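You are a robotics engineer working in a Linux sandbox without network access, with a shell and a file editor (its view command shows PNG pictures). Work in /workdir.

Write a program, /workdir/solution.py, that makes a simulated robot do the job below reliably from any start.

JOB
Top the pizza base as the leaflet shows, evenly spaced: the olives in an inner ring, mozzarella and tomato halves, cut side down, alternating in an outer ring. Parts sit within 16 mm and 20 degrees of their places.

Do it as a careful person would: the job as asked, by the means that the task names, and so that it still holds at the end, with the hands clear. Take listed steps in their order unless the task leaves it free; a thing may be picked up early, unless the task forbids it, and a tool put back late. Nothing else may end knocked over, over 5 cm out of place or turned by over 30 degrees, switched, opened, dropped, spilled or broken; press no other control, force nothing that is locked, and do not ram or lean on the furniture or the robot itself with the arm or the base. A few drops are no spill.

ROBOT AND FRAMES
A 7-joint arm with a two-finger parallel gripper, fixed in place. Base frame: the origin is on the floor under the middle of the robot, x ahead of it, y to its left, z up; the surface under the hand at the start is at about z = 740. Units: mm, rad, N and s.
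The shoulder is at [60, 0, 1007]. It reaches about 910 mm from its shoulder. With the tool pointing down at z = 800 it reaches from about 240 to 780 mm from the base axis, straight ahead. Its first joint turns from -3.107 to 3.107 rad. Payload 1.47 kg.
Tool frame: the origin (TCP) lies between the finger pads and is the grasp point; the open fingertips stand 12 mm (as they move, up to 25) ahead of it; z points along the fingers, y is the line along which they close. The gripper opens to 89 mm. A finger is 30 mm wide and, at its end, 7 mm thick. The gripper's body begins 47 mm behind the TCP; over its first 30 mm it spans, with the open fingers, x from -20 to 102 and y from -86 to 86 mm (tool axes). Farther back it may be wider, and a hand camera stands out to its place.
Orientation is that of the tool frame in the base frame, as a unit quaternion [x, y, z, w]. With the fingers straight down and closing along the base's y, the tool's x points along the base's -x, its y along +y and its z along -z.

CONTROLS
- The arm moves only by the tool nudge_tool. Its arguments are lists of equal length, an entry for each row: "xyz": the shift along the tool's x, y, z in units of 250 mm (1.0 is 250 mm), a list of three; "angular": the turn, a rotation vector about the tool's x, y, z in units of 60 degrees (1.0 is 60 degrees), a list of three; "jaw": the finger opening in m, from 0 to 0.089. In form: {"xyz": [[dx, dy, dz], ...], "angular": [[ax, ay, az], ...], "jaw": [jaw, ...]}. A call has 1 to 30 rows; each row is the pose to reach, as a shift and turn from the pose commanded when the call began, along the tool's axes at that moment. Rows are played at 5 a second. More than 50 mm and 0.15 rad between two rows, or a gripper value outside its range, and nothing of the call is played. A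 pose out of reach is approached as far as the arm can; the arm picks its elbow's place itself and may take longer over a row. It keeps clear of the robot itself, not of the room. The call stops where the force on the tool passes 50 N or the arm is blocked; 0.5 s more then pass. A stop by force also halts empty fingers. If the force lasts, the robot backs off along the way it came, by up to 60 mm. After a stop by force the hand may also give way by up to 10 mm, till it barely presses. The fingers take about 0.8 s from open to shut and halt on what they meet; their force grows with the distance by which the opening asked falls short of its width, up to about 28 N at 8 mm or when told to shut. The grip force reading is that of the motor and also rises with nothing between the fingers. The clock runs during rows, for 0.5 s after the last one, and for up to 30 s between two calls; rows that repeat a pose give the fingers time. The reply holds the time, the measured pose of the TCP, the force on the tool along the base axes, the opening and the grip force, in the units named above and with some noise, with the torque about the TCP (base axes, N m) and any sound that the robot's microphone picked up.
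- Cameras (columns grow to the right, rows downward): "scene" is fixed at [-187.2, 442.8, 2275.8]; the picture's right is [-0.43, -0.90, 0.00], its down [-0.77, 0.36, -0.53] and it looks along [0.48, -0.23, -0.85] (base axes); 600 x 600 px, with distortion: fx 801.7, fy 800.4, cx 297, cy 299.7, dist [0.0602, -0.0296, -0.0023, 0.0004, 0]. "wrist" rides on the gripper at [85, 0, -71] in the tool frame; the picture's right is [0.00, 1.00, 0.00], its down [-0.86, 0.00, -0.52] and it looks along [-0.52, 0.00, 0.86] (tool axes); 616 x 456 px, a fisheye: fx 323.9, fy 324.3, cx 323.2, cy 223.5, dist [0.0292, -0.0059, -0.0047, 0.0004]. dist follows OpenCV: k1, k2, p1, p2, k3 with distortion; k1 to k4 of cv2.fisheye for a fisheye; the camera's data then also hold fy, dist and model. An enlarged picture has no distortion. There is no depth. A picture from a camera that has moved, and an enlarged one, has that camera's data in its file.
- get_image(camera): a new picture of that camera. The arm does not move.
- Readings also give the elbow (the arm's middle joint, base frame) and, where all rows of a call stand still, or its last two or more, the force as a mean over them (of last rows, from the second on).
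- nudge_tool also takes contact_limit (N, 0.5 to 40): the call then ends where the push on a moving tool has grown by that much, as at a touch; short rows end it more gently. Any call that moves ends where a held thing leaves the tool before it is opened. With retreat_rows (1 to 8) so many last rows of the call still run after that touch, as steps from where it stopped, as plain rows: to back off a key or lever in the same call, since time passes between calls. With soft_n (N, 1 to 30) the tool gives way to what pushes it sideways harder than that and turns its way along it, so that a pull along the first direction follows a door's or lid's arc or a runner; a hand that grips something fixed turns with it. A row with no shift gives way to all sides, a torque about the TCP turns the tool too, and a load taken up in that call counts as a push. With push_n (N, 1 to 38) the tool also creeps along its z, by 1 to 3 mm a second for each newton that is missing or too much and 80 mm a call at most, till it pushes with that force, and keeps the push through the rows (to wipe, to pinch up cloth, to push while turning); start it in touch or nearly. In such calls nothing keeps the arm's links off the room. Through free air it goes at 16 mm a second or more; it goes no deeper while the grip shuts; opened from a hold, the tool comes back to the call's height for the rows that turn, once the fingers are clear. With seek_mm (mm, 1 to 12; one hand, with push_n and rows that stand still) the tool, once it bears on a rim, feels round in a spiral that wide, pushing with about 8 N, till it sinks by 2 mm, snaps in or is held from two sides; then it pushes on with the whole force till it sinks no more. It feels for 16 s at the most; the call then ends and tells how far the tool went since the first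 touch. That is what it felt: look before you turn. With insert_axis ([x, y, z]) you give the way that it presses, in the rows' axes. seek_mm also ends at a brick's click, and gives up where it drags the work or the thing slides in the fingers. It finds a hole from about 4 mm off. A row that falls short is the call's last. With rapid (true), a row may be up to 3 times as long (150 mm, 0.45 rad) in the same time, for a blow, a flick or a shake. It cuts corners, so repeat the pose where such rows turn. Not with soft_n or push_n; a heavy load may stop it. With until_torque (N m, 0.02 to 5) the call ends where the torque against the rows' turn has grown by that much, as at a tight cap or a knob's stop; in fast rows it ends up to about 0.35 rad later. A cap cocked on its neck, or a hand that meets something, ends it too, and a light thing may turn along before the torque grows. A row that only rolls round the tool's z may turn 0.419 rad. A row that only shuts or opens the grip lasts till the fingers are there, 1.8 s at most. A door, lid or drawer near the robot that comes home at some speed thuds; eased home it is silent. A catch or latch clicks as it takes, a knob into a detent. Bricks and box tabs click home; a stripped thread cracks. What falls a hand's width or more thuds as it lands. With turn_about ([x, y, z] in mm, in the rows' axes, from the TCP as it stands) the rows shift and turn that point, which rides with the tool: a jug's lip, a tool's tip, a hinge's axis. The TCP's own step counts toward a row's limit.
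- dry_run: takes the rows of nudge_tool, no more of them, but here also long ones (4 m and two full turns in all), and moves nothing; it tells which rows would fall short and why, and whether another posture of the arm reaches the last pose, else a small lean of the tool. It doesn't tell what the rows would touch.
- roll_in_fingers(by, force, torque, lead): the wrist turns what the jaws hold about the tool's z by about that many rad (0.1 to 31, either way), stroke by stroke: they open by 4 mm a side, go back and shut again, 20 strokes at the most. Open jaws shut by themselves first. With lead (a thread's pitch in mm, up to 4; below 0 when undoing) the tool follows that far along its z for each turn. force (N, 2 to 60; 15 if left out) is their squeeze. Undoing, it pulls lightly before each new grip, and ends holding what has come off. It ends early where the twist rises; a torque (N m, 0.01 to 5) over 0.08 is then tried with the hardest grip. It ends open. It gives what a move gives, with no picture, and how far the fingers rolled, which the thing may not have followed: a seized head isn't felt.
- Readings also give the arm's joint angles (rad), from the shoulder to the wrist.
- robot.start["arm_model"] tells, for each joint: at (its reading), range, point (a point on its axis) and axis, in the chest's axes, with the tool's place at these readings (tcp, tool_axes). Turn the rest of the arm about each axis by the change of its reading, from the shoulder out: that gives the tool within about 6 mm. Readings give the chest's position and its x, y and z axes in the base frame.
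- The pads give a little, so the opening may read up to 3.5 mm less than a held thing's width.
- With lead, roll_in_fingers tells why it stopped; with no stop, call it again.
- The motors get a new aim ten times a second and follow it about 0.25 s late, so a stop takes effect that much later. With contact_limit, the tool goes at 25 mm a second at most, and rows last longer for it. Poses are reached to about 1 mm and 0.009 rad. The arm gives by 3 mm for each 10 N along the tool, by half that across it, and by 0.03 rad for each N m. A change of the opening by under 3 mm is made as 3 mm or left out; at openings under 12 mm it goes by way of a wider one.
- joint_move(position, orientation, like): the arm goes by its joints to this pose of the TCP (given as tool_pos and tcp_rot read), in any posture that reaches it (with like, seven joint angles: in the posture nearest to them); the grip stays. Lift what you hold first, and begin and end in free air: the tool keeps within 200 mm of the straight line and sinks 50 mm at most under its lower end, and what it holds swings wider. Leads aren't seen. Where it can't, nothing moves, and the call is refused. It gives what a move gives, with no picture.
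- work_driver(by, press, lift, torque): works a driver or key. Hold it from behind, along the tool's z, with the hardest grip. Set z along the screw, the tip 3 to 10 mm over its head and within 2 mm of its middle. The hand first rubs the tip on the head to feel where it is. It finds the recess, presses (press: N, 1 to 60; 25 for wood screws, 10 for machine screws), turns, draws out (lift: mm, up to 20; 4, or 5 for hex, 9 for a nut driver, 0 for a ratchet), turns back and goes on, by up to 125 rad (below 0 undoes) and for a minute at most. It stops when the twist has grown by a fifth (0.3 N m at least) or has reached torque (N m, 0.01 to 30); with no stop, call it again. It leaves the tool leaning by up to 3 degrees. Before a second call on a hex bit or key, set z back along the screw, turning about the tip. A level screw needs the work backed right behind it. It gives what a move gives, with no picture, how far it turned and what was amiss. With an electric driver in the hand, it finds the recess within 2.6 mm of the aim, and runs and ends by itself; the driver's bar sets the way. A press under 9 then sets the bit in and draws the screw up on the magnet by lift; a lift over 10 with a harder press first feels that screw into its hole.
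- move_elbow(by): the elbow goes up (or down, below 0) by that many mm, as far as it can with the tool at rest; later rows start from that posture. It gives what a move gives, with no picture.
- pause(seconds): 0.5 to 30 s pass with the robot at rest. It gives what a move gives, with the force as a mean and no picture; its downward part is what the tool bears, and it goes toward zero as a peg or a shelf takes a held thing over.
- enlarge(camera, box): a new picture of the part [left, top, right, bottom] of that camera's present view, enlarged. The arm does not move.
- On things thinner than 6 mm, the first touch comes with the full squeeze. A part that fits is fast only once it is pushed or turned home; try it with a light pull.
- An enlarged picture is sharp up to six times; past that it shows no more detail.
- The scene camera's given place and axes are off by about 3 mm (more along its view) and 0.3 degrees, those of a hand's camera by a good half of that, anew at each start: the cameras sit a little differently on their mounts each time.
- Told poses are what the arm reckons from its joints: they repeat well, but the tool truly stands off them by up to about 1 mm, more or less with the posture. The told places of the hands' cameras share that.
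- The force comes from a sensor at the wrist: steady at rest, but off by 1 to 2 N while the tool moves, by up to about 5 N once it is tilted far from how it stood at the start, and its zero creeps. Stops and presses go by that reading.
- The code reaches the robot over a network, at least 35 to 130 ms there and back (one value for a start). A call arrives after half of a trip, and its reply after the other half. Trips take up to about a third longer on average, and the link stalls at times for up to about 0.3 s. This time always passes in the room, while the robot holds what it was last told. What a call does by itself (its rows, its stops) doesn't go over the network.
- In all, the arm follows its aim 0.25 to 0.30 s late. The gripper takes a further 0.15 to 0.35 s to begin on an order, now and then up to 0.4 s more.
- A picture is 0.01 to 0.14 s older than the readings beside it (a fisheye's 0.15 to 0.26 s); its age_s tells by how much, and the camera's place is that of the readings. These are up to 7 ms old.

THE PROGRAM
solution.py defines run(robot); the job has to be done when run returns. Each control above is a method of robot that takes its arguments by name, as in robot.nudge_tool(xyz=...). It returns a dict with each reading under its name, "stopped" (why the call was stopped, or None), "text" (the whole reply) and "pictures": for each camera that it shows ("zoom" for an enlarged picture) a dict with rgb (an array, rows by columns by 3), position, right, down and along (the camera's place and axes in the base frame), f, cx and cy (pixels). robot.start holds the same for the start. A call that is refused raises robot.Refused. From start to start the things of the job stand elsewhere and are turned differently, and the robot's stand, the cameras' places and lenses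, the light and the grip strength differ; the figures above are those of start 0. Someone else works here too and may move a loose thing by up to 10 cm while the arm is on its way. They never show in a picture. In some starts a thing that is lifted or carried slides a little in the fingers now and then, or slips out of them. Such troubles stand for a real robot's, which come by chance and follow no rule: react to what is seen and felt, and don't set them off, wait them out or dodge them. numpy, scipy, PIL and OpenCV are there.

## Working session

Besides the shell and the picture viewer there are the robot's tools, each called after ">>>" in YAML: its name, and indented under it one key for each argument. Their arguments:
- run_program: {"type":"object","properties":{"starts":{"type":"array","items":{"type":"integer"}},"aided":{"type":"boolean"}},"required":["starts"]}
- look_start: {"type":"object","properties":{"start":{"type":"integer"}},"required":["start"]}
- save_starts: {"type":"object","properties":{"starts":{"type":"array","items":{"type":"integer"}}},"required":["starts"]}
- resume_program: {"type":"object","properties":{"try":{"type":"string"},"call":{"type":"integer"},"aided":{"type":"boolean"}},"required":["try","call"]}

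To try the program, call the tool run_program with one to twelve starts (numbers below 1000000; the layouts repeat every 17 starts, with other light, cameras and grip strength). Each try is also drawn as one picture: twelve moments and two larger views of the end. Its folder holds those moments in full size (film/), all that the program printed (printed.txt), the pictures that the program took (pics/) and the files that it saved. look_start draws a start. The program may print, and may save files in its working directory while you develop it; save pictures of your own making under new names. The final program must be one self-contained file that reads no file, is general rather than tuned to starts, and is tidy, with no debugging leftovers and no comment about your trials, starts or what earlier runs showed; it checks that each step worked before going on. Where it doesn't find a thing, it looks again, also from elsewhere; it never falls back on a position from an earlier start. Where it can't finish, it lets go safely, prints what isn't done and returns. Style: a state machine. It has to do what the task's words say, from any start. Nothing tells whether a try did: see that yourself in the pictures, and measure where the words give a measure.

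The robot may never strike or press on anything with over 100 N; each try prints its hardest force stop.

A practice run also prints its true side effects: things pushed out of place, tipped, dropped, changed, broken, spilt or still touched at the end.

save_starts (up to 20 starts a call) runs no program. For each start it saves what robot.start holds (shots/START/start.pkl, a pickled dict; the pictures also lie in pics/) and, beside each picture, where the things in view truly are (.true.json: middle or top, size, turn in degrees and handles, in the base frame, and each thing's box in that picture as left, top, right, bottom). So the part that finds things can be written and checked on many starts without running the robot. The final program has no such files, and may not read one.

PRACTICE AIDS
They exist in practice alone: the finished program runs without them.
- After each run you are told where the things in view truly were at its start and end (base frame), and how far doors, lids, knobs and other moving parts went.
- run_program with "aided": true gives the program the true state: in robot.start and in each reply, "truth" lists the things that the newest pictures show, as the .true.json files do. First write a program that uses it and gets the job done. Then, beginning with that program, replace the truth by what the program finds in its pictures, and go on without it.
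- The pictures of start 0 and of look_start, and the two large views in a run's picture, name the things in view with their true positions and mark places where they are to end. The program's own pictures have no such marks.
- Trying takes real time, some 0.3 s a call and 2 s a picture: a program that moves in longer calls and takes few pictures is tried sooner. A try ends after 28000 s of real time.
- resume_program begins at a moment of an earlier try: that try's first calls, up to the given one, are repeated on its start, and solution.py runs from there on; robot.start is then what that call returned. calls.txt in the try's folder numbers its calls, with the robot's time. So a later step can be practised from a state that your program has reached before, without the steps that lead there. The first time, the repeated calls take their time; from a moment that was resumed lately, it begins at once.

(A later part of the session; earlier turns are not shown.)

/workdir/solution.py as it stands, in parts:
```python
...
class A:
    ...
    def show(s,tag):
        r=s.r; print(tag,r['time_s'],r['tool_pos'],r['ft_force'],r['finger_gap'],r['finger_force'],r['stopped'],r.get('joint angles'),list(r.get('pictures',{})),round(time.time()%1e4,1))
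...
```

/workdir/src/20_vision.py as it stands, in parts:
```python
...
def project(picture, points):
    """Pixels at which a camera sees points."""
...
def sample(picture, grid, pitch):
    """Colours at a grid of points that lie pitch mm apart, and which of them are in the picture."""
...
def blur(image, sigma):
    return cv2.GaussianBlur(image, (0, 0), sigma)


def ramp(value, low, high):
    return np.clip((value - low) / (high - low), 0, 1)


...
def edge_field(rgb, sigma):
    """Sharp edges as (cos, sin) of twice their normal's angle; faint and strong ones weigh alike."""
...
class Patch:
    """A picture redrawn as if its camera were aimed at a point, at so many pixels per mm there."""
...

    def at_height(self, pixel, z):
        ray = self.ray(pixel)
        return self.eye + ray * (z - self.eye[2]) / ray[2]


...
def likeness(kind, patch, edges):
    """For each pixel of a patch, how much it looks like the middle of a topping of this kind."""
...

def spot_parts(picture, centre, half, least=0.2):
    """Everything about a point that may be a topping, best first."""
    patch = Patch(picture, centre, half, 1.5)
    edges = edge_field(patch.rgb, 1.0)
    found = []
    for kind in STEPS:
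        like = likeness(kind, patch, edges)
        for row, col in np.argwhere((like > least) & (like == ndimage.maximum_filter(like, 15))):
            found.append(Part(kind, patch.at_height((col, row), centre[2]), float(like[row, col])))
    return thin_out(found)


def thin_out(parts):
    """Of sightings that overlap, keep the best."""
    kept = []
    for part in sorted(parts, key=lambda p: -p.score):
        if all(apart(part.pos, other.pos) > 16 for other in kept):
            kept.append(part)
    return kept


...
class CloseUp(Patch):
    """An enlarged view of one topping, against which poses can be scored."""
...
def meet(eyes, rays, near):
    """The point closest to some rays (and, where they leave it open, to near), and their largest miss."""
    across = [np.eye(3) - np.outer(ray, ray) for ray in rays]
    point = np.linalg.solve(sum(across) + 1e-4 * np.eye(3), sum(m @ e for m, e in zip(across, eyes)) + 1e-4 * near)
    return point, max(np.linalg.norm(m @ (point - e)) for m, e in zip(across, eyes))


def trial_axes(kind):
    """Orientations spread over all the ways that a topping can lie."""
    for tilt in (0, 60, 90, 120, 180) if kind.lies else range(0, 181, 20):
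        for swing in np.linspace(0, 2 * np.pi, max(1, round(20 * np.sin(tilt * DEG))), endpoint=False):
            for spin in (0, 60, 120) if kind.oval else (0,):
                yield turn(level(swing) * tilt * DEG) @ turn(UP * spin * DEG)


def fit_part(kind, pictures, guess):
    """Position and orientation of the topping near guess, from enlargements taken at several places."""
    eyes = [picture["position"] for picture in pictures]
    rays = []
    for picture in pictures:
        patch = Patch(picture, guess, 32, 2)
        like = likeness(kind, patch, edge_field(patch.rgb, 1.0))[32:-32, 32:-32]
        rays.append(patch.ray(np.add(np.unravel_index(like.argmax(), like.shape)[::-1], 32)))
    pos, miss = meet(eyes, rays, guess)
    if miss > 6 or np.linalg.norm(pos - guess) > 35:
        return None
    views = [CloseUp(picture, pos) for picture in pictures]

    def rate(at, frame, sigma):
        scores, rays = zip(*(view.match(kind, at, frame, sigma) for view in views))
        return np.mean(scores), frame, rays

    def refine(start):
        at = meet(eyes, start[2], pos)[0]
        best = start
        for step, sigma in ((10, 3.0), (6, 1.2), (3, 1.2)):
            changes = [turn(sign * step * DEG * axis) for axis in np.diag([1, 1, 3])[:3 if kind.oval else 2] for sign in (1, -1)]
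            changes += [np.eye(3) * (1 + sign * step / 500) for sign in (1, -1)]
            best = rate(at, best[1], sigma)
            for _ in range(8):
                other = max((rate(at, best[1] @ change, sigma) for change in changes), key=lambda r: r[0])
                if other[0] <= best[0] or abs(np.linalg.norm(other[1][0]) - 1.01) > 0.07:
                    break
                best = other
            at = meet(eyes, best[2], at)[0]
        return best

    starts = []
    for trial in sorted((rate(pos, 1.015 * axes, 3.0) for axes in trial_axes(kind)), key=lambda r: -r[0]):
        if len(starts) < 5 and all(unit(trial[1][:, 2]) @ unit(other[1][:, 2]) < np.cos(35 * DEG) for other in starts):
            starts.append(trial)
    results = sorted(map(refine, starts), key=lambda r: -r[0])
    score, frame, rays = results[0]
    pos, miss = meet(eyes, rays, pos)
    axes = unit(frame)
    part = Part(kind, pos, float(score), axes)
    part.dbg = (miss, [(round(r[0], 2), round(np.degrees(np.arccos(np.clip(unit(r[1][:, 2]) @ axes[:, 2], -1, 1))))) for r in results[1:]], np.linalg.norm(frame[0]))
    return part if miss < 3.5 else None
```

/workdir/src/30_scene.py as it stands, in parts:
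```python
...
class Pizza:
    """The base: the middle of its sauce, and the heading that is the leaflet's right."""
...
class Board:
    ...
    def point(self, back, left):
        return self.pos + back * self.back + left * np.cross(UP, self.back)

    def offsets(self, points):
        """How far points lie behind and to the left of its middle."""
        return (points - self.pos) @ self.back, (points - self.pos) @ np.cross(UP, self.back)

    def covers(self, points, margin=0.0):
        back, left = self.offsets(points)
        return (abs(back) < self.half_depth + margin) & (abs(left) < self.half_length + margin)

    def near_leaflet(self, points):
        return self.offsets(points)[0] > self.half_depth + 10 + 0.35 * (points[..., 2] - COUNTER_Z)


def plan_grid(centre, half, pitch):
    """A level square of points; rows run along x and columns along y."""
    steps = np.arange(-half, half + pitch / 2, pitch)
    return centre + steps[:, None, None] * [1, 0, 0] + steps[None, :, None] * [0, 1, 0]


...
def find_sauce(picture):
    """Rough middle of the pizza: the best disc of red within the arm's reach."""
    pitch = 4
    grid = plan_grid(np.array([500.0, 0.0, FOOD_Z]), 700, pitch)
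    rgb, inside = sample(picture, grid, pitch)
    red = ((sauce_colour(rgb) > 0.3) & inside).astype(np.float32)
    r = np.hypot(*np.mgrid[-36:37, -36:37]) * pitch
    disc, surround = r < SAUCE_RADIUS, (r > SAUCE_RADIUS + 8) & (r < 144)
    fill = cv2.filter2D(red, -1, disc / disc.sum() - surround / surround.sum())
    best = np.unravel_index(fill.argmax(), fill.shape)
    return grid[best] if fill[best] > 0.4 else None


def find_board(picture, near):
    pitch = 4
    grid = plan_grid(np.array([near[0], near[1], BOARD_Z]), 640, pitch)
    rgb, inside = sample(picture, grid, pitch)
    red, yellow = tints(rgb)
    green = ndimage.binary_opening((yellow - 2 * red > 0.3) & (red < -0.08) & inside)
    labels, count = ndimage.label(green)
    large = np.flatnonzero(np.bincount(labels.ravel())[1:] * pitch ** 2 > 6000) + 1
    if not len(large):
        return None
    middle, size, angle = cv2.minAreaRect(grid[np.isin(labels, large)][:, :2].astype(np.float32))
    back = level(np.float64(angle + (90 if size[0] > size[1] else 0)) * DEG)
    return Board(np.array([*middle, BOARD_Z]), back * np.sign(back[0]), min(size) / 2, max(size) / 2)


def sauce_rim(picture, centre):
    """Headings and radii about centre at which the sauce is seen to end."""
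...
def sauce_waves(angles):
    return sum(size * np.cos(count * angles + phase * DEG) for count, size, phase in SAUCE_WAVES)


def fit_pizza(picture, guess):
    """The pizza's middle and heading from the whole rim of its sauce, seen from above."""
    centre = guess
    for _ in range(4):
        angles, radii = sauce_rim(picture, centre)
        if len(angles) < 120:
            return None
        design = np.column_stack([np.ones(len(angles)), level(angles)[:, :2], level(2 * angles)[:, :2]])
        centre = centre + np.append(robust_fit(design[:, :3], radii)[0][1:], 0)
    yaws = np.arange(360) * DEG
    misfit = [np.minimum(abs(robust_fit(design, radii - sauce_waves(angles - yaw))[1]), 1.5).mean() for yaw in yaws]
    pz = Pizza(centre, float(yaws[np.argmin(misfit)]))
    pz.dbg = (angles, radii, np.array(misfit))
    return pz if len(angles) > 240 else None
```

```bash
cd /workdir; cat > src/10_model.py <<'E'
"""Top a pizza base as its leaflet shows: olives, then mozzarella, then tomato halves.

Lengths are in mm and angles in rad, in the robot's base frame unless said otherwise.
"""
from dataclasses import dataclass, field
from itertools import product
from typing import NamedTuple

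import cv2
import numpy as np
from scipy import ndimage
from scipy.spatial.transform import Rotation

DEG = np.pi / 180
UP = np.array([0.0, 0.0, 1.0])
COUNTER_Z = 740.0
BOARD_Z = COUNTER_Z + 14
SAUCE_Z = COUNTER_Z + 25
FOOD_Z = COUNTER_Z + 28           # about where the middle of a topping lies
TOP_Z = COUNTER_Z + 48            # nothing on the board is higher


def unit(v):
    return v / np.linalg.norm(v, axis=-1, keepdims=True)


def wrap(angle):
    return (angle + np.pi) % (2 * np.pi) - np.pi


def level(angle):
    """Horizontal unit vector(s) with this heading."""
    return np.stack([np.cos(angle), np.sin(angle), np.zeros_like(angle)], -1)


def heading(v):
    return float(np.arctan2(v[1], v[0]))


def turn(rotvec):
    return Rotation.from_rotvec(rotvec).as_matrix()


def apart(a, b):
    """Distance as seen from above."""
    return float(np.hypot(a[0] - b[0], a[1] - b[1]))


def at_height(pos, z):
    return np.array([pos[0], pos[1], z])


# ---------------------------------------------------------------- the recipe

@dataclass(eq=False)
class Kind:
    """One sort of topping. Its body is a profile of (z, radius) turned about its own z."""
    name: str
    profile: tuple
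    ring: float                   # radius of its ring on the leaflet
    phase: float                  # angle of its first place, from the leaflet's right
    radius: float                 # of its outline, roughly
    waist: float                  # z at which it is best gripped
    tilts: tuple                  # angles of its z from upright that are worth trying, in degrees
    face: tuple = None            # (z, radius) of a visible flat: the cut or the pit hole
    oval: float = 0.0             # by this share it is longer along its ring than across
    lies: bool = False            # its axis is level when it sits right
    points: np.ndarray = field(init=False)

    def __post_init__(self):
        angles = np.arange(32) * np.pi / 16
        around = level(angles) * (1 - self.oval * np.cos(2 * angles - 36 * DEG))[:, None]
        self.points = np.vstack([around * r + UP * z for z, r in self.profile])

    def lean(self, axis):
        """How far it is tipped from sitting right when its z points along axis."""
        rise = np.clip(axis[2], -1, 1)
        return abs(np.arcsin(rise)) if self.lies else np.arccos(rise)


OLIVE = Kind("olive", ((-12.5, 3.6), (-8.7, 7.1), (-2.6, 9.5), (4.2, 9.5), (9.8, 7.7), (12.5, 5.4)),
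             ring=42.0, phase=0.0, radius=11.0, waist=0.5, tilts=(0, 60, 90, 120, 180), face=(12.5, 3.3), lies=True)
MOZZARELLA = Kind("mozzarella ball", ((-11, 8.6), (-8.5, 12.2), (-5, 13.9), (-2, 14.4), (1, 14.2), (4, 13.1),
                                      (7, 10.9), (9.5, 7.3), (11, 3)),
                  ring=88.0, phase=30 * DEG, radius=14.2, waist=-1.5, tilts=(0,), oval=0.028)
TOMATO = Kind("tomato half", ((-10, 12.5), (-5.4, 13.1), (-0.6, 13), (5.1, 11.1), (9, 7.2), (10, 2.7)),
              ring=88.0, phase=0.0, radius=13.0, waist=-2.5, tilts=tuple(range(0, 181, 20)), face=(-10, 12.5))
STEPS = (OLIVE, MOZZARELLA, TOMATO)
PER_RING = 6

SAUCE_RADIUS = 114.5
PAN_RADIUS = 150.0
# The sauce's wavy rim shows how the base is turned: (waves per turn, amplitude, phase in degrees).
SAUCE_WAVES = ((3, 0.47, -122), (5, 0.64, 0), (7, 0.32, -43), (8, 0.27, -98), (10, 0.15, -148),
               (12, 0.15, -22), (13, 0.4, 116), (17, 0.16, 2), (18, 0.16, -65))


@dataclass(eq=False)
class Part:
    """A topping that has been seen; axes is None until it has been looked at closely."""
    kind: Kind
    pos: np.ndarray
    score: float = 1.0
    axes: np.ndarray = None

    @property
    def body(self):
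        return self.pos + self.kind.points @ self.axes.T

    @property
    def foot(self):
        return self.body[:, 2].min()

    @property
    def lean(self):
        return self.kind.lean(self.axes[:, 2])

    @property
    def yaw(self):
        """Heading of the side that faces outward on the leaflet."""
        return heading(self.axes[:, 2 if self.kind.lies else 0])

    def matches(self, other, within):
        return self.kind is other.kind and apart(self.pos, other.pos) < within
E
python3 - <<'E'
s=open('/workdir/src/20_vision.py').read()
s=s.replace("""    def at_height(self, pixel, z):""","""    def hit(self, pixel, z):""")
old=s[s.index("def spot_parts"):s.index("def thin_out")]
new='''def spot_parts(picture, centre, half, least=0.38):
    """Everything within half of a point that may be a topping, best first."""
    count = int(np.ceil(half / 65))
    size = half / count
    found = []
    for dx, dy in product(np.linspace(size - half, half - size, count), repeat=2):
        middle = centre + (dx, dy, 0)
        patch = Patch(picture, middle, 1.42 * size + 22, 1.5)
        edges = edge_field(patch.rgb, 1.0)
        for kind in STEPS:
            like = likeness(kind, patch, edges)
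            for row, col in np.argwhere((like > least) & (like == ndimage.maximum_filter(like, 15))):
                pos = patch.hit((col, row), centre[2])
                if abs(pos - middle).max() < size + 2:
                    found.append(Part(kind, pos, float(like[row, col])))
    return thin_out(found)


'''
s=s.replace(old,new)
old=s[s.index("def trial_axes"):s.index("def fit_part")]
new='''def trial_axes(kind):
    """Orientations spread over the ways that a topping can lie."""
    for tilt in np.multiply(kind.tilts, DEG):
        for swing in np.linspace(0, 2 * np.pi, max(1, round(20 * np.sin(tilt))), endpoint=False):
            for spin in range(0, 180, 20) if kind.oval else (0,):
                yield turn(level(swing) * tilt) @ turn(UP * spin * DEG)


'''
s=s.replace(old,new)
s=s.replace("for axis in np.diag([1, 1, 3])[:3 if kind.oval else 2] for sign in (1, -1)]","for axis in free_axes for sign in (1, -1)]")
s=s.replace("    views = [CloseUp(picture, pos) for picture in pictures]\n","    views = [CloseUp(picture, pos) for picture in pictures]\n    free_axes = np.eye(3)[2:] if kind.oval else np.eye(3)[:2]\n")
s=s.replace("""    part = Part(kind, pos, float(score), axes)
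    part.dbg = (miss, [(round(r[0], 2), round(np.degrees(np.arccos(np.clip(unit(r[1][:, 2]) @ axes[:, 2], -1, 1))))) for r in results[1:]], np.linalg.norm(frame[0]))
    return part if miss < 3.5 else None
""","""    return Part(kind, pos, float(score), axes) if miss < 4 and score > 0.45 else None
""")
s=s.replace("""    results = sorted(map(refine, starts), key=lambda r: -r[0])
    score, frame, rays = results[0]
    pos, miss = meet(eyes, rays, pos)
    axes = unit(frame)
    return Part(kind, pos, float(score), axes)""","""    score, frame, rays = max(map(refine, starts), key=lambda r: r[0])
    pos, miss = meet(eyes, rays, pos)
    return Part(kind, pos, float(score), unit(frame))""")
open('/workdir/src/20_vision.py','w').write(s)

s=open('/workdir/src/30_scene.py').read()
s=s.replace("""    pz = Pizza(centre, float(yaws[np.argmin(misfit)]))
    pz.dbg = (angles, radii, np.array(misfit))
    return pz if len(angles) > 240 else None
""","""    return Pizza(centre, float(yaws[np.argmin(misfit)])) if min(misfit) < 0.45 else None


def still_there(picture, pizza):
    \"\"\"Whether the visible part of the sauce's rim lies where it did.\"\"\"
    angles, radii = sauce_rim(picture, pizza.pos)
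    return np.sum(abs(radii - SAUCE_RADIUS - sauce_waves(angles - pizza.yaw)) < 5) > max(45, 0.75 * len(angles))


class Clutter:
    \"\"\"Sharp edges around a topping in a picture from above: rims, steps and neighbours.\"\"\"
    HALF, PITCH = 50, 0.5

    def __init__(self, picture, part):
        grid = plan_grid(part.pos, self.HALF, self.PITCH)
        self.corner = grid[0, 0]
        bright = np.log(sample(picture, grid, self.PITCH)[0] + 12)
        sharp = np.linalg.norm(blur(bright, 1) - blur(bright, 3), axis=-1)
        own = np.zeros(sharp.shape, np.uint8)
        cv2.fillConvexPoly(own, cv2.convexHull(self.cells(part.body)[:, ::-1].astype(np.int32)), 1)
        self.map = blur(ramp(sharp, 0.03, 0.1) * (ndimage.distance_transform_edt(1 - own) > 4 / self.PITCH), 2)

    def cells(self, points):
        return np.clip(np.round((points - self.corner)[:, :2] / self.PITCH), 0, 2 * self.HALF / self.PITCH).astype(int)

    def under(self, points):
        return self.map[tuple(self.cells(points).T)].mean()
""")
s=s.replace("""    def near_leaflet(self, points):
        return self.offsets(points)[0] > self.half_depth + 10 + 0.35 * (points[..., 2] - COUNTER_Z)
""","""    def off_limits(self, points):
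        \"\"\"Whether points are near the leaflet, or so far past an end that a wall may be there.\"\"\"
        back, left = self.offsets(points)
        return (back > self.half_depth + 5 + 0.35 * (points[..., 2] - COUNTER_Z)) | (abs(left) > self.half_length + 110)
""")
s=s.replace("np.array([500.0, 0.0, FOOD_Z])","np.array([500.0, 0.0, SAUCE_Z])")
s=s.replace("    labels, count = ndimage.label(green)","    labels = ndimage.label(green)[0]")
open('/workdir/src/30_scene.py','w').write(s)
E
cat > src/40_arm.py <<'E'


# ---------------------------------------------------------------- the arm

SHOULDER = np.array([60.0, 0.0, 1007.0])
EASY_POSTURE = [0.0, 0.0, 0.0, 1.5, 0.0, 1.3, 0.0]
CARRY_Z = TOP_Z + 44              # the TCP travels at this height or above
LOOK_TILT = 22 * DEG              # points the hand camera nearly straight down
FINGER_HALF_WIDTH, FINGER_THICKNESS = 15.0, 7.0
HOLDING_FORCE = 1.0               # less than this on the fingers, and they are empty


class Interrupted(Exception):
    """A step did not go as planned."""


def finger_lead(opening):
    """How far the fingertips stand ahead of the TCP."""
    return float(np.interp(opening, (0, 20, 30, 40, 60, 89), (25, 26, 25.6, 24.8, 21.8, 12.5)))


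class Pose(NamedTuple):
    """The tool points down with its camera's side toward psi, and then tips that way by tilt."""
    pos: np.ndarray
    psi: float
    tilt: float = 0.0

    @property
    def rot(self):
        c, s, ct, st = np.cos(self.psi), np.sin(self.psi), np.cos(self.tilt), np.sin(self.tilt)
        return np.array([[c * ct, s, c * st], [s * ct, -c, s * st], [st, 0.0, -ct]])

    @property
    def twist(self):
        """The last joint's turn, roughly; it can't pass through half a turn."""
        return wrap(self.psi - heading(self.pos))

    @property
    def stretch(self):
        """Distance from the shoulder to the wrist."""
        along = self.rot[:, 2]
        flange = self.pos - 247 * along - SHOULDER
        return np.hypot(flange @ along, np.linalg.norm(np.cross(flange, along)) - 76)

    def place(self, points):
        """Points of the tool frame, in the base frame."""
        return self.pos + points @ self.rot.T

    def at(self, z):
        return self._replace(pos=at_height(self.pos, z))

    def raised(self, by):
        return self.at(self.pos[2] + by)


def line(start, end, step=45.0, turn_step=0.14):
    """Poses on the way from one to another that keep off the base and within the last joint's range."""
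    psi, last_psi = (heading(pose.pos) + pose.twist for pose in (start, end))
    count = int(max(np.linalg.norm(end.pos - start.pos) / step, np.hypot(last_psi - psi, end.tilt - start.tilt) / turn_step)) + 1
    nearest = min(280, apart(start.pos, UP), apart(end.pos, UP))
    poses = []
    for share in np.arange(1, count + 1) / count:
        pos = start.pos + share * (end.pos - start.pos)
        pos[:2] *= max(1, nearest / apart(pos, UP))
        poses.append(Pose(pos, psi + share * (last_psi - psi), start.tilt + share * (end.tilt - start.tilt)))
    return poses


class Arm:
    """The robot's controls, in terms of poses in the base frame."""

    def __init__(self, robot):
        self.robot = robot
        self.read(robot.pause(seconds=0.5))
        self.jaw = min(self.gap, 89.0)
        self.lenses = {camera: self.picture(camera) for camera in ("scene", "wrist")}
        wrist = self.lenses["wrist"]
        self.eye = (wrist["position"] - self.pos) @ self.rot
        self.eye_axes = {axis: wrist[axis] @ self.rot for axis in ("right", "down", "along")}

    def read(self, reply):
        self.pos = np.array(reply["tool_pos"], float)
        self.rot = Rotation.from_quat(reply["tcp_rot"]).as_matrix()
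        self.gap, self.squeeze = reply["finger_gap"], reply["finger_force"]
        return reply.get("stopped")

    @property
    def pose(self):
        psi = heading(self.rot[:, 1]) + np.pi / 2
        return Pose(self.pos, psi, float(np.arctan2(self.rot[:, 2] @ level(psi), -self.rot[2, 2])))

    @property
    def holding(self):
        return self.squeeze > HOLDING_FORCE

    def rows(self, poses):
        return dict(xyz=[((pose.pos - self.pos) @ self.rot / 250).tolist() for pose in poses],
                    angular=[(Rotation.from_matrix(self.rot.T @ pose.rot).as_rotvec() / (60 * DEG)).tolist() for pose in poses],
                    jaw=[self.jaw / 1000] * len(poses))

    def follow(self, poses, **guard):
        """Go through poses; returns why the arm stopped early, if it did."""
        for first in range(0, len(poses), 22):
            stopped = self.read(self.robot.nudge_tool(**self.rows(poses[first:first + 22]), **guard))
            if stopped:
                return stopped
        return None

    def move(self, *goals, step=45.0):
        """Go through free air, in straight lines."""
        poses = [self.pose]
        for goal in goals:
            poses += line(poses[-1], goal, step)
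        stopped = self.follow(poses[1:] + poses[-1:])
        if stopped or np.linalg.norm(self.pos - goals[-1].pos) > 12:
            raise Interrupted(stopped or "the arm fell short of its goal")

    def travel(self, goal, step=45.0):
        """Go to a pose, rising clear of the toppings first."""
        rise = [self.pose.at(CARRY_Z)] if self.pos[2] < CARRY_Z - 5 else []
        self.move(*rise, goal, step=step)

    def sink(self, goal, step, force):
        """Go slowly until something is felt; returns whether something was."""
        return bool(self.follow(line(self.pose, goal, step), contact_limit=force))

    def can_visit(self, *goals):
        poses = [self.pose]
        for goal in goals:
            poses += line(poses[-1], goal, 150, 0.7)
        return "would fall short" not in self.robot.dry_run(**self.rows(poses[1:31]))

    def set_jaw(self, opening):
        self.jaw = opening
        self.read(self.robot.nudge_tool(xyz=[[0, 0, 0]] * 3, angular=[[0, 0, 0]] * 3, jaw=[opening / 1000] * 3))

    def grip(self, width):
        """Close on something soft of about this width, just firmly enough; returns whether it is held."""
        opening = width - 2.2
        for _ in range(4):
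            self.set_jaw(opening + 3.7)
            self.set_jaw(opening)
            if self.squeeze > 6:
                opening += (self.squeeze - 3.5) / 1.6
            elif self.squeeze < 2:
                opening -= (3.5 - self.squeeze) / 1.6
            else:
                break
        return self.holding

    def unwind(self):
        """Rise, and bring the joints to a posture with room to turn either way."""
        if self.pos[2] < 940:
            self.follow(line(self.pose, self.pose.at(950)))
        ready = Pose(np.array([420.0, 0.0, 980.0]), 0.0)
        self.read(self.robot.joint_move(position=ready.pos.tolist(), like=EASY_POSTURE,
                                        orientation=Rotation.from_matrix(ready.rot).as_quat().tolist()))

    def picture(self, camera):
        return self.robot.get_image(camera=camera)["pictures"][camera]

    def enlarge(self, camera, point, half):
        """An enlarged picture of what lies within half of a point, or None if that is out of view."""
        lens = self.lenses[camera]
        if camera == "wrist":
            lens = dict(lens, position=self.pos + self.rot @ self.eye,
                        **{axis: self.rot @ v for axis, v in self.eye_axes.items()})
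        middle = project(lens, point)
        reach = half * lens["f"] / np.linalg.norm(point - lens["position"])
        box = np.clip([middle - reach, middle + reach], 0, lens["rgb"].shape[1::-1]).round().astype(int)
        if min(box[1] - box[0]) < 24:
            return None
        return self.robot.enlarge(camera=camera, box=box.ravel().tolist())["pictures"]["zoom"]

    def look(self, point, half, height, back=0.0, left=0.0):
        """Bring the hand camera over a point, or beside that, and enlarge it."""
        psi = heading(point) + (np.pi / 2 if apart(point, UP) < 480 else 0)
        eye = point + height * UP - back * level(psi) + left * level(psi + np.pi / 2)
        aim = Pose(eye, psi, LOOK_TILT)
        self.travel(aim._replace(pos=aim.place(-self.eye)))
        return self.enlarge("wrist", point, half)
E
cat > src/50_plan.py <<'E'


# ---------------------------------------------------------------- planning grips

TIP_GAP = 1.8                     # the fingertips stay this far above what a topping lies on
GOOD_DEPTH = 7.0                  # they need go no farther than this past its waist
LEVEL_ENOUGH = 14 * DEG           # a topping that leans less sits right
FALLS_FLAT = 42 * DEG             # let go with less lean, it settles the right way up
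RESTING_LEAN = 135 * DEG          # a half rests steadily at this lean, and can be righted from it
TILT_RANGE = (-38 * DEG, 63 * DEG)                                  # with these the hand clears a bare counter
HAND_CORNERS = np.array([[102, 35, -62], [102, -35, -62], [-22, 55, -47], [-22, -55, -47], [-50, 0, -150.0]])


@dataclass
class Grip:
    """A way to take a topping."""
    part: Part
    pose: Pose
    width: float
    margin: float                 # room between each finger and the topping on the way down
    cost: float = 0.0

    @property
    def opening(self):
        return self.width + 2 * self.margin

    def held(self, points):
        """Points of the topping, in the tool frame."""
        return (points - self.pose.pos) @ self.pose.rot

    def set_down(self, spot, psi, tilt):
        """The pose in which the hand first meets the ground with the topping over spot, and how far that then drops."""
        rot = Pose(spot, psi, tilt).rot
        part_foot = (self.held(self.part.body) @ rot[2]).min()
        foot = min(part_foot, lowest_tip(self.width, tilt))
        return Pose(at_height(spot - rot @ self.held(self.part.pos), spot[2] - foot), psi, tilt), part_foot - foot


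class Plan(NamedTuple):
    """A grip, and where the topping is let go: over spot, with the hand in this pose."""
    cost: float
    grip: Grip
    spot: np.ndarray
    pose: Pose


def lowest_tip(opening, tilt):
    """Height of the lowest corner of a fingertip, from the TCP."""
    return -finger_lead(opening) * np.cos(tilt) - FINGER_HALF_WIDTH * abs(np.sin(tilt))


def footprint(pose, opening):
    """Points over the ground that the fingers need, at the height of their tips."""
    rise = 18 * np.tan(pose.tilt)
    along = np.linspace(-FINGER_HALF_WIDTH - 1 - max(rise, 0), FINGER_HALF_WIDTH + 1 - min(rise, 0), 13)
    across = np.linspace(-1, 1, 21) * (opening / 2 + FINGER_THICKNESS + 1)
    tips = pose.place(UP * finger_lead(opening))
    return (tips + along[:, None, None] * level(pose.psi) + across[:, None] * pose.rot[:, 1]).reshape(-1, 3)


class Planner:
    """Weighs the ways to take one topping and to put it down, among the things around it."""

    def __init__(self, board, pizza, others, failures):
        self.board, self.pizza, self.failures = board, pizza, failures
        self.others = np.array([[*part.pos[:2], part.kind.radius] for part in others]).reshape(-1, 3)

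    def room(self, points):
        """For each point, the distance to the nearest other topping as seen from above."""
        gaps = np.linalg.norm(points[:, None, :2] - self.others[:, :2], axis=-1) - self.others[:, 2]
        return gaps.min(1, initial=200.0)

    def pose_cost(self, pose, opening):
        """What speaks against a pose: reach, twist, the hand's body and crowded fingers."""
        corners = pose.place(HAND_CORNERS)
        crowded = self.board.covers(corners, 15) | (self.room(corners) < 40)
        if (pose.stretch > 640 or abs(pose.twist) > 152 * DEG or self.board.off_limits(corners).any()
                or np.any(corners[:, 2] < np.where(crowded, TOP_Z + 4, COUNTER_Z + 10))):
            return np.inf
        return (max(pose.stretch - 620, 0) / 3 + abs(pose.twist) ** 2 / 3 + abs(pose.tilt) / (10 * DEG)
                + max(7 - self.room(footprint(pose, opening)).min(), 0) ** 2 / 4)

    def grips(self, part, clutter):
        """Usable grips on a topping, best first."""
        axis, body, foot = part.axes[:, 2], part.body, part.foot
        waist = part.pos + part.kind.waist * axis
        tipped = part.lean > LEVEL_ENOUGH
        psis = heading(axis) + np.arange(0, 360, 90 if part.kind.lies and not tipped else 15) * DEG
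        tilts = np.array((-38, -26, -13, 0, 13, 26, 39) if tipped else (-22, -11, 0, 9, 18, 27)) * DEG
        found = []
        for psi, tilt, shift, margin in product(psis, tilts, (-8, -4, 0, 4, 8), (5.0, 3.0)):
            rot = Pose(waist, psi, tilt).rot
            skew = abs(axis @ rot[:, 1])
            if skew > 0.27 and (tipped or skew < 0.9):
                continue
            width = np.ptp(body @ rot[:, 1])
            low_corner = (FINGER_HALF_WIDTH + shift * np.sign(tilt)) * abs(np.sin(tilt))
            depth = min(GOOD_DEPTH, (waist[2] - foot - TIP_GAP - low_corner) / np.cos(tilt))
            grip = Grip(part, Pose(waist - rot @ (shift, 0, finger_lead(width) - depth), psi, tilt), width, margin)
            if depth < 2:
                continue
            grip.cost = (self.pose_cost(grip.pose, grip.opening) + 60 * clutter.under(footprint(grip.pose, grip.opening))
                         + (GOOD_DEPTH - depth) ** 2 / 2 + (shift / 6) ** 2 + 1.5 * (5 - margin) + 8 * skew
                         + 10 * sum(apart(pose.pos, grip.pose.pos) < 25 and abs(np.sin(pose.psi - psi)) < 0.35
                                    for pose in self.failures))
            if np.isfinite(grip.cost):
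                found.append(grip)
        return sorted(found, key=lambda grip: grip.cost)

    def onto_pizza(self, grip, places):
        """Plans that put a topping which sits right on one of these places."""
        part = grip.part
        for spot, outward in places:
            matching = grip.pose.psi + outward - part.yaw
            if part.kind.lies:
                choices = [(matching, 0)]
            elif part.kind.oval:
                choices = [(matching + k * np.pi / 2, 12 * (k % 2)) for k in range(4)]
            else:
                choices = [(outward + k * np.pi / 2, 0) for k in range(4)]
            for psi, cost in choices:
                pose = grip.set_down(spot, psi, grip.pose.tilt)[0]
                opening = grip.width + 5
                over_crust = np.linalg.norm((footprint(pose, opening) - self.pizza.pos)[:, :2], axis=1).max() - SAUCE_RADIUS
                cost += self.pose_cost(pose, opening) + max(over_crust + 2, 0) + abs(pose.twist - grip.pose.twist) / 2
                if apart(part.pos, spot) > 25:
                    cost += 3
                yield Plan(grip.cost + cost, grip, spot, pose)

    def bare_spot(self):
        """A place on the counter in front of the board, and a heading, that leave room to tip the hand."""
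        def rate(choice):
            spot, psi = choice
            lane = spot + np.linspace(-300, 120, 15)[:, None] * level(psi)
            return (min(self.room(lane).min(), 70) + min(self.room(spot[None])[0], 90)
                    + min(apart(spot, self.pizza.pos) - PAN_RADIUS, 60) - abs(spot[1]) / 20 + np.sin(psi))

        left = heading(self.board.back) + np.pi / 2
        return max(((at_height(self.board.point(-self.board.half_depth - 85, offset), COUNTER_Z), psi)
                    for offset in range(-240, 241, 40) for psi in (left, left - np.pi)), key=rate)

    def onto_counter(self, grip, spot, psi):
        """Plans that put a topping on the bare counter, turned as far toward upright as the hand can."""
        axis = grip.part.axes[:, 2] @ grip.pose.rot
        for tilt in np.linspace(*TILT_RANGE, 21):
            pose, drop = grip.set_down(spot, psi, tilt)
            lean = grip.part.kind.lean(pose.rot @ axis) / DEG
            if lean < FALLS_FLAT / DEG:
                cost = lean / 4 + drop / 2
            else:
                cost = 40 + abs(lean - RESTING_LEAN / DEG) + 3 * drop
            yield Plan(grip.cost + cost + abs(tilt) / (15 * DEG), grip, spot, pose)


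def best_plans(grips, complete, count=12):
    """The cheapest plans that complete(grip) offers, at most two for each grip."""
    plans = []
    for grip in grips:
        if len(plans) >= count and grip.cost > plans[count - 1].cost:
            break
        offers = sorted((plan for plan in complete(grip) if np.isfinite(plan.cost)), key=lambda plan: plan.cost)
        plans = sorted(plans + offers[:2], key=lambda plan: plan.cost)
    return plans[:count]
E
cat > src/60_job.py <<'E'


# ---------------------------------------------------------------- the job

PARKS = (Pose(np.array([130.0, 320.0, 960.0]), 68 * DEG), Pose(np.array([130.0, -320.0, 960.0]), -68 * DEG))
MOST_PICKS, MOST_UPSETS = 70, 25


class Job:
    """The state machine. Each state is a method that returns the next one, or None at the end."""

    def __init__(self, robot):
        self.arm = Arm(robot)
        self.board = self.pizza = None
        self.loose = []           # toppings seen, but not yet checked to be in their places
        self.placed = {}          # (kind, index of the place) -> the topping checked there
        self.target = self.plan = None
        self.carrying = False
        self.reviewed = False     # no topping has been handled since the last look at the whole pizza
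        self.step = STEPS[0]
        self.abandoned = set()
        self.misses = []          # sightings that came to nothing
        self.failures = []        # poses in which a grip failed
        self.height_errors = []   # felt minus seen height, for each topping taken
        self.picks = self.upsets = self.vain_looks = self.corrections = 0

    def run(self):
        state = self.begin
        while state:
            try:
                state = state()
            except (Interrupted, self.arm.robot.Refused) as trouble:
                print(f"{state.__name__}: {trouble}")
                self.upsets += 1
                if self.upsets > MOST_UPSETS + 2:
                    break
                state = self.recover
        self.report()

    # ------------------------------------------------------------ states that look

    def begin(self):
        self.arm.unwind()
        return self.survey

    def survey(self):
        """With the arm out of the way, find the pizza, the board and the loose toppings in the scene camera."""
        self.arm.travel(PARKS[self.vain_looks % 2])
        if not self.find_pizza(self.arm.picture("scene")):
            self.vain_looks += 1
            return self.survey if self.vain_looks < 2 else self.search
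        seen = []
        for left in np.array([-1, 0, 1]) * (self.board.half_length - 80):
            middle = at_height(self.board.point(-60, left), FOOD_Z)
            picture = self.arm.enlarge("scene", middle, 250)
            if picture:
                seen += spot_parts(picture, middle, 230)
        self.note_loose(seen)
        return self.review

    def search(self):
        """Sweep the hand camera over the counter for what the scene camera did not show."""
        self.vain_looks += 1
        if not self.pizza:
            for y in (0.0, 250.0, -250.0):
                self.arm.look(np.array([560.0, y, FOOD_Z]), 150, 380)
                if self.find_pizza(self.arm.picture("wrist")):
                    break
            else:
                return self.finish
        seen = []
        for back, sweep in ((60, 1), (-150, -1)):
            for left in sweep * np.linspace(-1, 1, 5) * (self.board.half_length - 90):
                middle = at_height(self.board.point(back, left), FOOD_Z)
                seen += spot_parts(self.arm.look(middle, 140, 300, back=20), middle, 120, least=0.3)
        self.note_loose(seen)
        return self.review

    def review(self):
        """Look at the whole pizza from above: where it lies, and whether what was placed is still there."""
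        rough = self.pizza.pos
        for height, back in ((310, 15), (340, 50), (280, 0)):
            picture = self.arm.look(rough, 150, height, back)
            pizza = fit_pizza(picture, rough)
            if pizza:
                break
        else:
            raise Interrupted("the pizza is not where it was")
        self.pizza = pizza
        seen = [part for part in spot_parts(picture, pizza.pos + 10 * UP, 130) if self.on_pizza(part)]
        self.loose = [part for part in self.loose if not self.on_pizza(part)]
        for key, part in list(self.placed.items()):
            if not (any(part.matches(other, 5) for other in seen) and self.place_of(part) == key):
                del self.placed[key]
                seen = thin_out(seen + [Part(part.kind, part.pos, 0.0)])
        self.loose += [part for part in seen if self.is_news(part)]
        self.reviewed = True
        return self.choose

    def choose(self):
        """Decide which topping comes next. Strays on the pizza go first, and a step ends with a review."""
        open_steps = [kind for kind in STEPS if self.free_places(kind) and kind not in self.abandoned]
        step = open_steps[0] if open_steps else None
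        if step is not self.step and not self.reviewed:
            return self.review
        self.step = step
        if not step or self.picks > MOST_PICKS:
            return self.finish
        wanted = [part for part in self.loose if self.on_pizza(part)] or [part for part in self.loose if part.kind is step]
        if not wanted:
            self.vain_looks += 1
            if self.vain_looks > 5:
                self.abandoned.add(step)
                self.vain_looks = 0
                return self.choose
            return self.search if self.vain_looks == 3 else self.survey
        # Far toppings leave the hand the least choice, so they go while there is most choice of places.
        self.target = max(wanted, key=lambda part: apart(part.pos, SHOULDER) + 1000 * min(part.score, 0.5))
        return self.inspect

    def inspect(self):
        """Measure the target from three sides; accept it where it is, or plan to move it."""
        self.loose = [part for part in self.loose if part is not self.target]
        kind, guess = self.target.kind, self.target.pos
        top = self.arm.look(guess, 75, 150)
        seen = spot_parts(top, guess, 65, least=0.3)
        near = [part for part in seen if part.matches(self.target, 45) and not self.is_placed(part)]
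        part = None
        if near:
            guess = min(near, key=lambda other: apart(other.pos, guess) - 40 * other.score).pos
            part = fit_part(kind, [top] + [self.arm.look(guess, 40, 140, 30, left) for left in (-110, 110)], guess)
        if not part:
            self.misses.append(self.target)
            if self.on_pizza(self.target):
                self.reviewed = False
            return self.choose
        clutter = Clutter(top, part)
        part.pos = part.pos + self.height_error * UP
        self.target = part
        self.loose = [other for other in self.loose if not other.matches(part, 18)]
        key = self.place_of(part)
        if key and key not in self.placed:
            self.placed[key] = part
            self.corrections = self.vain_looks = 0
            return self.choose
        self.plan = self.make_plan(part, clutter, [other for other in seen if other.score > 0.45])
        if not self.plan:
            print(f"no way to take the {kind.name} at {part.pos.round()}")
            self.misses.append(part)
            return self.choose
        return self.pick

    # ------------------------------------------------------------ states that handle

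    def pick(self):
        """Make sure that the topping is still there, feel for the ground beside it, grip it and lift it."""
        arm, grip, part = self.arm, self.plan.grip, self.target
        self.picks += 1
        self.corrections += self.on_pizza(part)
        self.reviewed = False
        arm.jaw = grip.opening
        arm.travel(grip.pose.at(CARRY_Z))
        seen = spot_parts(arm.enlarge("wrist", part.pos, 45), part.pos, 20, least=0.15)
        if not any(part.matches(other, 7) for other in seen):
            print(f"the {part.kind.name} has moved")
            return self.inspect
        felt = self.feel_ground(grip.pose.at(part.foot - lowest_tip(grip.opening, grip.pose.tilt)))
        if felt is None:
            return self.retry("the fingers met something")
        arm.move(grip.pose.raised(felt))
        if not arm.grip(grip.width):
            return self.retry("the fingers closed on nothing")
        if part.lean < LEVEL_ENOUGH:
            self.height_errors.append(felt + self.height_error)
        self.carrying = True
        self.origin = arm.pose
        arm.move(arm.pose.raised(10), step=5)
        return self.carry

    def carry(self):
        """Take the topping low across the board, and check the pizza before going down on it."""
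        arm, goal = self.arm, self.plan.pose
        arm.travel(goal.at(CARRY_Z), step=30)
        if not arm.holding:
            raise Interrupted(f"the {self.target.kind.name} slipped out")
        if self.on_pizza(Part(self.target.kind, self.plan.spot)) and not still_there(arm.picture("wrist"), self.pizza):
            raise Interrupted("the pizza has moved")
        return self.put_down

    def put_down(self):
        """Set the topping down by feel and let go; it is then inspected where it has come to rest."""
        if not self.lower(self.plan.pose):
            raise Interrupted("something is in the way")
        self.release()
        self.target = Part(self.target.kind, self.plan.spot + 10 * UP)
        return self.inspect

    def recover(self):
        """Put back what is still held, get clear, and start afresh from what can be seen."""
        arm = self.arm
        if self.carrying and arm.holding and self.upsets <= MOST_UPSETS + 1:
            arm.travel(self.origin.at(CARRY_Z), step=30)
            self.lower(self.origin)
        if self.carrying:
            self.release()
        self.reviewed = False
        arm.unwind()
        return self.survey if self.upsets <= MOST_UPSETS else None

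    def finish(self):
        self.arm.unwind()

    # ------------------------------------------------------------ pieces of states

    def feel_ground(self, expected):
        """Touch the ground with the fingertips: how much higher than expected it is, or None if it isn't met."""
        arm = self.arm
        doubt = 5 if self.height_errors else 8
        if arm.sink(expected.raised(doubt + 1), 2.5, 3.0) or not arm.sink(expected.raised(-doubt - 5), 0.8, 1.5):
            return None
        felt = arm.pos[2] - expected.pos[2]
        return felt if felt < doubt else None

    def lower(self, goal):
        """Lower what is held until it touches; returns whether that was at about the expected height."""
        arm = self.arm
        if arm.sink(goal.raised(9), 3.0, 3.0):
            return False
        arm.sink(goal.raised(-7), 0.8, 1.5)
        return True

    def release(self):
        self.arm.set_jaw(self.plan.grip.width + 5)
        self.carrying = False
        self.arm.move(self.arm.pose.raised(25), step=10)

    def retry(self, why):
        print(f"{self.target.kind.name}: {why}")
        self.failures.append(self.plan.grip.pose)
        self.arm.set_jaw(self.plan.grip.opening)
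        self.arm.move(self.arm.pose.raised(25), step=10)
        return self.inspect

    def make_plan(self, part, clutter, neighbours):
        """The best plan that the arm can follow: onto the pizza if the topping is ready for it, else onto the counter."""
        known = thin_out([*self.placed.values(), *neighbours])
        known += [other for other in self.loose if apart(other.pos, part.pos) > 70]
        others = [other for other in known if apart(other.pos, part.pos) > 12]
        planner = Planner(self.board, self.pizza, others, self.failures)
        grips = planner.grips(part, clutter)
        places = [self.pizza.place(part.kind, index) for index in self.free_places(part.kind)]
        places = [place for place in places if planner.room(place[0][None])[0] > part.kind.radius + 2]
        plans = []
        if part.lean < LEVEL_ENOUGH and STEPS.index(part.kind) <= STEPS.index(self.step):
            plans = best_plans(grips, lambda grip: planner.onto_pizza(grip, places))
        spot = planner.bare_spot()
        for offers in (lambda: plans, lambda: best_plans(grips, lambda grip: planner.onto_counter(grip, *spot))):
            for plan in offers():
                if self.arm.can_visit(plan.grip.pose.at(CARRY_Z), plan.grip.pose, plan.pose.at(CARRY_Z), plan.pose):
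                    return plan
        return None

    # ------------------------------------------------------------ bookkeeping

    @property
    def height_error(self):
        return float(np.median(self.height_errors)) if self.height_errors else 0.0

    def find_pizza(self, picture):
        middle = find_sauce(picture)
        board = None if middle is None else find_board(picture, middle)
        if board:
            self.pizza, self.board = Pizza(middle), board
        return bool(board)

    def note_loose(self, seen):
        self.loose = [part for part in thin_out(seen) if self.is_news(part)
                      and not self.board.off_limits(at_height(part.pos, COUNTER_Z - 40))]

    def on_pizza(self, part):
        return apart(part.pos, self.pizza.pos) < SAUCE_RADIUS + 8

    def is_placed(self, part):
        return any(apart(part.pos, other.pos) < 12 for other in self.placed.values())

    def is_news(self, part):
        return not self.is_placed(part) and sum(part.matches(miss, 15) for miss in self.misses) < 3

    def free_places(self, kind):
        return [index for index in range(PER_RING) if (kind, index) not in self.placed]

    def place_of(self, part):
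        """The place in which a measured topping sits right, if any. Near misses count once correcting has not helped."""
        shift, angle = (8, 12 * DEG) if self.corrections < 2 or self.is_placed(part) else (12, 16 * DEG)
        if self.is_placed(part):
            shift, angle = 13, 17 * DEG
        for index in range(PER_RING):
            spot, outward = self.pizza.place(part.kind, index)
            if apart(part.pos, spot) < shift and part.lean < angle + 2 * DEG and (
                    not part.kind.lies or abs(wrap(part.yaw - outward)) < angle):
                return part.kind, index
        return None

    def report(self):
        missing = [f"{len(self.free_places(kind))} x {kind.name}" for kind in STEPS if self.free_places(kind)]
        print("Not done: " + ", ".join(missing) + " not in place." if missing else "The pizza is topped.")


def run(robot):
    Job(robot).run()
E
cat > my/debug.py <<'E'


# ==== development only
import time as _time, pickle as _pickle
_orig_run = run
class _Spy:
    def __init__(s, robot): s.r = robot; s.Refused = robot.Refused; s.start = robot.start; s.truth = robot.start.get('truth'); s.t = 0; s.n = 0; s.zooms = []
    def __getattr__(s, name):
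        f = getattr(s.r, name)
        def call(**kw):
            r = f(**kw); s.n += 1
            if r.get('truth'): s.truth = r['truth']
            s.t = r.get('time_s', s.t)
            if name == 'nudge_tool' and ('contact_limit' in kw or not np.any(kw['xyz']) or r['stopped']):
                print('      #%d t=%.1f rows %d lim %s z=%.1f F=%s jaw %.1f gap %.1f sq %.1f %s' % (s.n, s.t, len(kw['jaw']), kw.get('contact_limit'), r['tool_pos'][2], r['ft_force'], kw['jaw'][-1] * 1000, r['finger_gap'], r['finger_force'], (r['stopped'] or '')[:110]))
            if name == 'dry_run' and 'would fall short' in r: print('      dry', r['text'][:300].replace('\n', ' | '))
            if 'sound' in r.get('text', '') or 'heard' in r.get('text', ''): print('      SOUND', [l for l in r['text'].split('\n') if 'sound' in l or 'heard' in l])
            if 'joint angles' in r: s.q = r['joint angles']
            return r
        return call
def _near(part):
    T = [t for t in (_spy.truth or []) if part.kind.name.split()[0] in t['name']]
    if not T: return ''
    t = min(T, key=lambda t: apart(t.get('centre', t.get('middle')), part.pos)); c = np.array(t.get('centre', t.get('middle')))
    return 'err %s tilt %s yaw %s' % ((part.pos - c).round(1), t.get('tilt'), t['yaw']) if apart(c, part.pos) < 25 else ''
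_fit = fit_part
_fits = []
def fit_part(kind, pictures, guess):
    p = _fit(kind, pictures, guess)
    print('    fit', kind.name, None if p is None else '%s sc %.2f lean %.0f yaw %.0f foot %.1f %s' % (p.pos.round(1), p.score, p.lean / DEG, p.yaw / DEG, p.foot, _near(p)))
    if p is None or p.score < 0.6 or p.lean > 12 * DEG: _pickle.dump((kind.name, pictures, guess), open('fit_%d.pkl' % _spy.n, 'wb'))
    return p
def _trace(name):
    f = getattr(Job, name)
    def state(self):
        print('[%s] #%d t=%.0f real=%.0f' % (name, _spy.n, _spy.t, _time.time() - _t0), ('%s %s' % (self.target.kind.name, self.target.pos.round())) if name == 'inspect' else '')
        if name == 'pick':
            p = self.plan; g = p.grip
            print('    plan %.1f grip %.1f psi %.0f tilt %.0f w %.1f m %.0f held %s stretch %.0f -> %s psi %.0f tilt %.0f z %.1f' % (p.cost, g.cost, wrap(g.pose.psi) / DEG, g.pose.tilt / DEG, g.width, g.margin, g.held(g.part.pos).round(1), g.pose.stretch, p.spot.round(), wrap(p.pose.psi) / DEG, p.pose.tilt / DEG, p.pose.pos[2]))
        out = f(self)
        if name in ('survey', 'review', 'search'): print('    pizza', self.pizza and (self.pizza.pos.round(1), round(wrap(self.pizza.yaw) / DEG)), 'placed', len(self.placed), 'loose', [(p.kind.name[0], int(p.pos[0]), int(p.pos[1]), int(p.score * 100)) for p in self.loose])
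        if name in ('pick', 'carry'): print('    errs', np.round(self.height_errors[-1:], 1), 'sq', self.arm.squeeze, 'q', _spy.q)
        return out
    state.__name__ = name
    setattr(Job, name, state)
for _n in 'survey search review inspect pick carry put_down recover finish'.split(): _trace(_n)
def run(robot):
    global _spy, _t0
    _t0 = _time.time(); _spy = _Spy(robot)
    _orig_run(_spy)
E
cat > my/build.sh <<'E'
#!/bin/bash
cd /workdir; cat src/*.py > solution.py
[ "$1" = dbg ] && cat my/debug.py >> solution.py
python3 -c "import solution" && wc -l solution.py
E
chmod +x my/build.sh; my/build.sh dbg
```

```text
1226 solution.py
```

>>> run_program:
  starts: [3]
  aided: true

```text
start 3: the program ran to its end; ended at 845 s after 528 calls; force stops 0; side effects: none; picture: runs/010_start3/film.png
truly, at the start (base frame, mm): pizza base middle [655.0, -120.0, 764.0], turned -90.0 degrees; black olive middle [627.0, -339.0, 767.0], turned -90.0 degrees; black olive middle [623.0, -398.0, 767.0], turned -23.0 degrees; black olive middle [627.0, -459.0, 767.0], turned 44.0 degrees; black olive middle [683.0, -341.0, 767.0], turned 111.0 degrees; black olive middle [687.0, -402.0, 767.0], turned 178.0 degrees; black olive middle [684.0, -459.0, 767.0], turned -115.0 degrees; mozzarella ball middle [705.0, 220.0, 769.0], turned -90.0 degrees; mozzarella ball middle [701.0, 162.0, 769.0], turned -23.0 degrees; mozzarella ball middle [705.0, 101.0, 769.0], turned 44.0 degrees; mozzarella ball middle [761.0, 219.0, 769.0], turned 111.0 degrees; mozzarella ball middle [765.0, 158.0, 769.0], turned 178.0 degrees; mozzarella ball middle [761.0, 101.0, 769.0], turned -115.0 degrees; cherry tomato half middle [549.0, 220.0, 768.0], turned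 -90.0 degrees; cherry tomato half middle [473.0, 166.0, 750.0], turned 122.0 degrees; cherry tomato half middle [478.0, 114.0, 750.0], turned 64.0 degrees
truly, at the end (base frame, mm): pizza base middle [655.0, -120.0, 764.0], turned -90.0 degrees; black olive middle [691.0, -99.0, 774.0], turned 30.0 degrees; black olive middle [692.0, -141.0, 774.0], turned -30.0 degrees; black olive middle [656.0, -78.0, 774.0], turned 91.0 degrees; black olive middle [619.0, -99.0, 774.0], turned 150.0 degrees; black olive middle [618.0, -142.0, 774.0], turned -150.0 degrees; black olive middle [656.0, -162.0, 774.0], turned -90.0 degrees; mozzarella ball middle [612.0, -196.0, 776.0], turned -126.0 degrees; mozzarella ball middle [699.0, -198.0, 776.0], turned -58.0 degrees; mozzarella ball middle [744.0, -120.0, 776.0], turned 5.0 degrees; mozzarella ball middle [612.0, -44.0, 776.0], turned 120.0 degrees; mozzarella ball middle [568.0, -121.0, 776.0], turned -176.0 degrees; mozzarella ball middle [699.0, -44.0, 776.0], turned -115.0 degrees; cherry tomato half middle [656.0, -208.0, 775.0], turned -89.0 degrees; cherry tomato half middle [731.0, -77.0, 775.0], turned 60.0 degrees; cherry tomato half middle [730.0, -165.0, 775.0], turned 36.0 degrees
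 0.703, 2.328, -0.408, 0.585, 0.646]
[carry] #485 t=776 real=875 
    errs [0.6] sq 3.6 q [-0.318, 0.895, 0.342, 1.147, -0.291, 1.152, 1.07]
[put_down] #487 t=779 real=880 
      #488 t=782.0 rows 10 lim 3.0 z=801.7 F=[0.2, 0.5, -0.8] jaw 25.2 gap 26.2 sq 3.3 
      #489 t=785.7 rows 21 lim 1.5 z=791.4 F=[0.0, 0.6, -0.3] jaw 25.2 gap 26.2 sq 3.4 stopped in row 16: the force on the tool changed by as much as was asked; the commanded pose now lies on the r
      #490 t=787.3 rows 3 lim None z=791.4 F=[0.0, 0.6, -0.6] jaw 31.3 gap 30.7 sq 0.0 
[inspect] #491 t=789 real=888 tomato half [730. -77. 775.]
    fit tomato half [729.7 -77.3 776.3] sc 0.83 lean 3 yaw 0 foot 765.7 err [-1.3 -0.3  1.3] tilt 0 yaw 60.0
[inspect] #497 t=796 real=897 tomato half [479. 105. 768.]
    fit tomato half [477.  114.2 749.9] sc 0.84 lean 5 yaw -1 foot 738.8 err [-1.   0.2 -0.1] tilt 0 yaw 64.0
[pick] #504 t=802 real=906 
    plan 6.4 grip 1.9 psi -1 tilt 0 w 26.4 m 5 held [ 3.9 -0.2 16.5] stretch 353 -> [ 730. -165.  765.] psi -30 tilt 0 z 792.5
      #507 t=810.7 rows 22 lim 3.0 z=778.6 F=[0.2, 0.6, -0.6] jaw 36.4 gap 35.8 sq 0.1 
      #508 t=812.3 rows 5 lim 3.0 z=766.5 F=[0.0, 0.8, -0.8] jaw 36.4 gap 35.8 sq 0.0 
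      #509 t=813.8 rows 20 lim 1.5 z=764.4 F=[0.1, 0.9, -0.7] jaw 36.4 gap 35.8 sq 0.0 stopped in row 5: the force on the tool changed by as much as was asked; the commanded pose now lies on the ro
      #511 t=816.4 rows 3 lim None z=767.3 F=[0.1, 0.7, -0.4] jaw 27.9 gap 28.2 sq 0.0 
      #512 t=817.6 rows 3 lim None z=767.3 F=[0.0, 0.5, -0.5] jaw 24.2 gap 25.9 sq 3.8 
    errs [0.5] sq 3.8 q [-0.572, 0.326, 0.813, 2.382, -0.442, 0.578, 0.604]
[carry] #513 t=819 real=918 
    errs [0.5] sq 4.2 q [-0.497, 0.972, 0.483, 1.051, -0.433, 1.208, 0.473]
[put_down] #515 t=823 real=924 
      #516 t=825.9 rows 11 lim 3.0 z=801.6 F=[-0.1, 0.9, -0.8] jaw 24.2 gap 25.9 sq 3.6 
      #517 t=829.7 rows 21 lim 1.5 z=791.6 F=[-0.2, 0.7, -0.3] jaw 24.2 gap 25.9 sq 3.5 stopped in row 16: the force on the tool changed by as much as was asked; the commanded pose now lies on the r
      #518 t=831.1 rows 3 lim None z=791.7 F=[0.1, 0.7, -0.7] jaw 31.4 gap 31.4 sq 0.2 
[inspect] #519 t=832 real=934 tomato half [ 730. -165.  775.]
    fit tomato half [ 729.5 -165.   775.8] sc 0.86 lean 3 yaw 0 foot 765.2 err [-0.5  0.   0.8] tilt 0 yaw 36.0
[review] #525 t=838 real=941 
    pizza (array([ 653.8, -120.3,  765. ]), -90) placed 18 loose []
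[finish] #527 t=841 real=945 
The pizza is topped.
```

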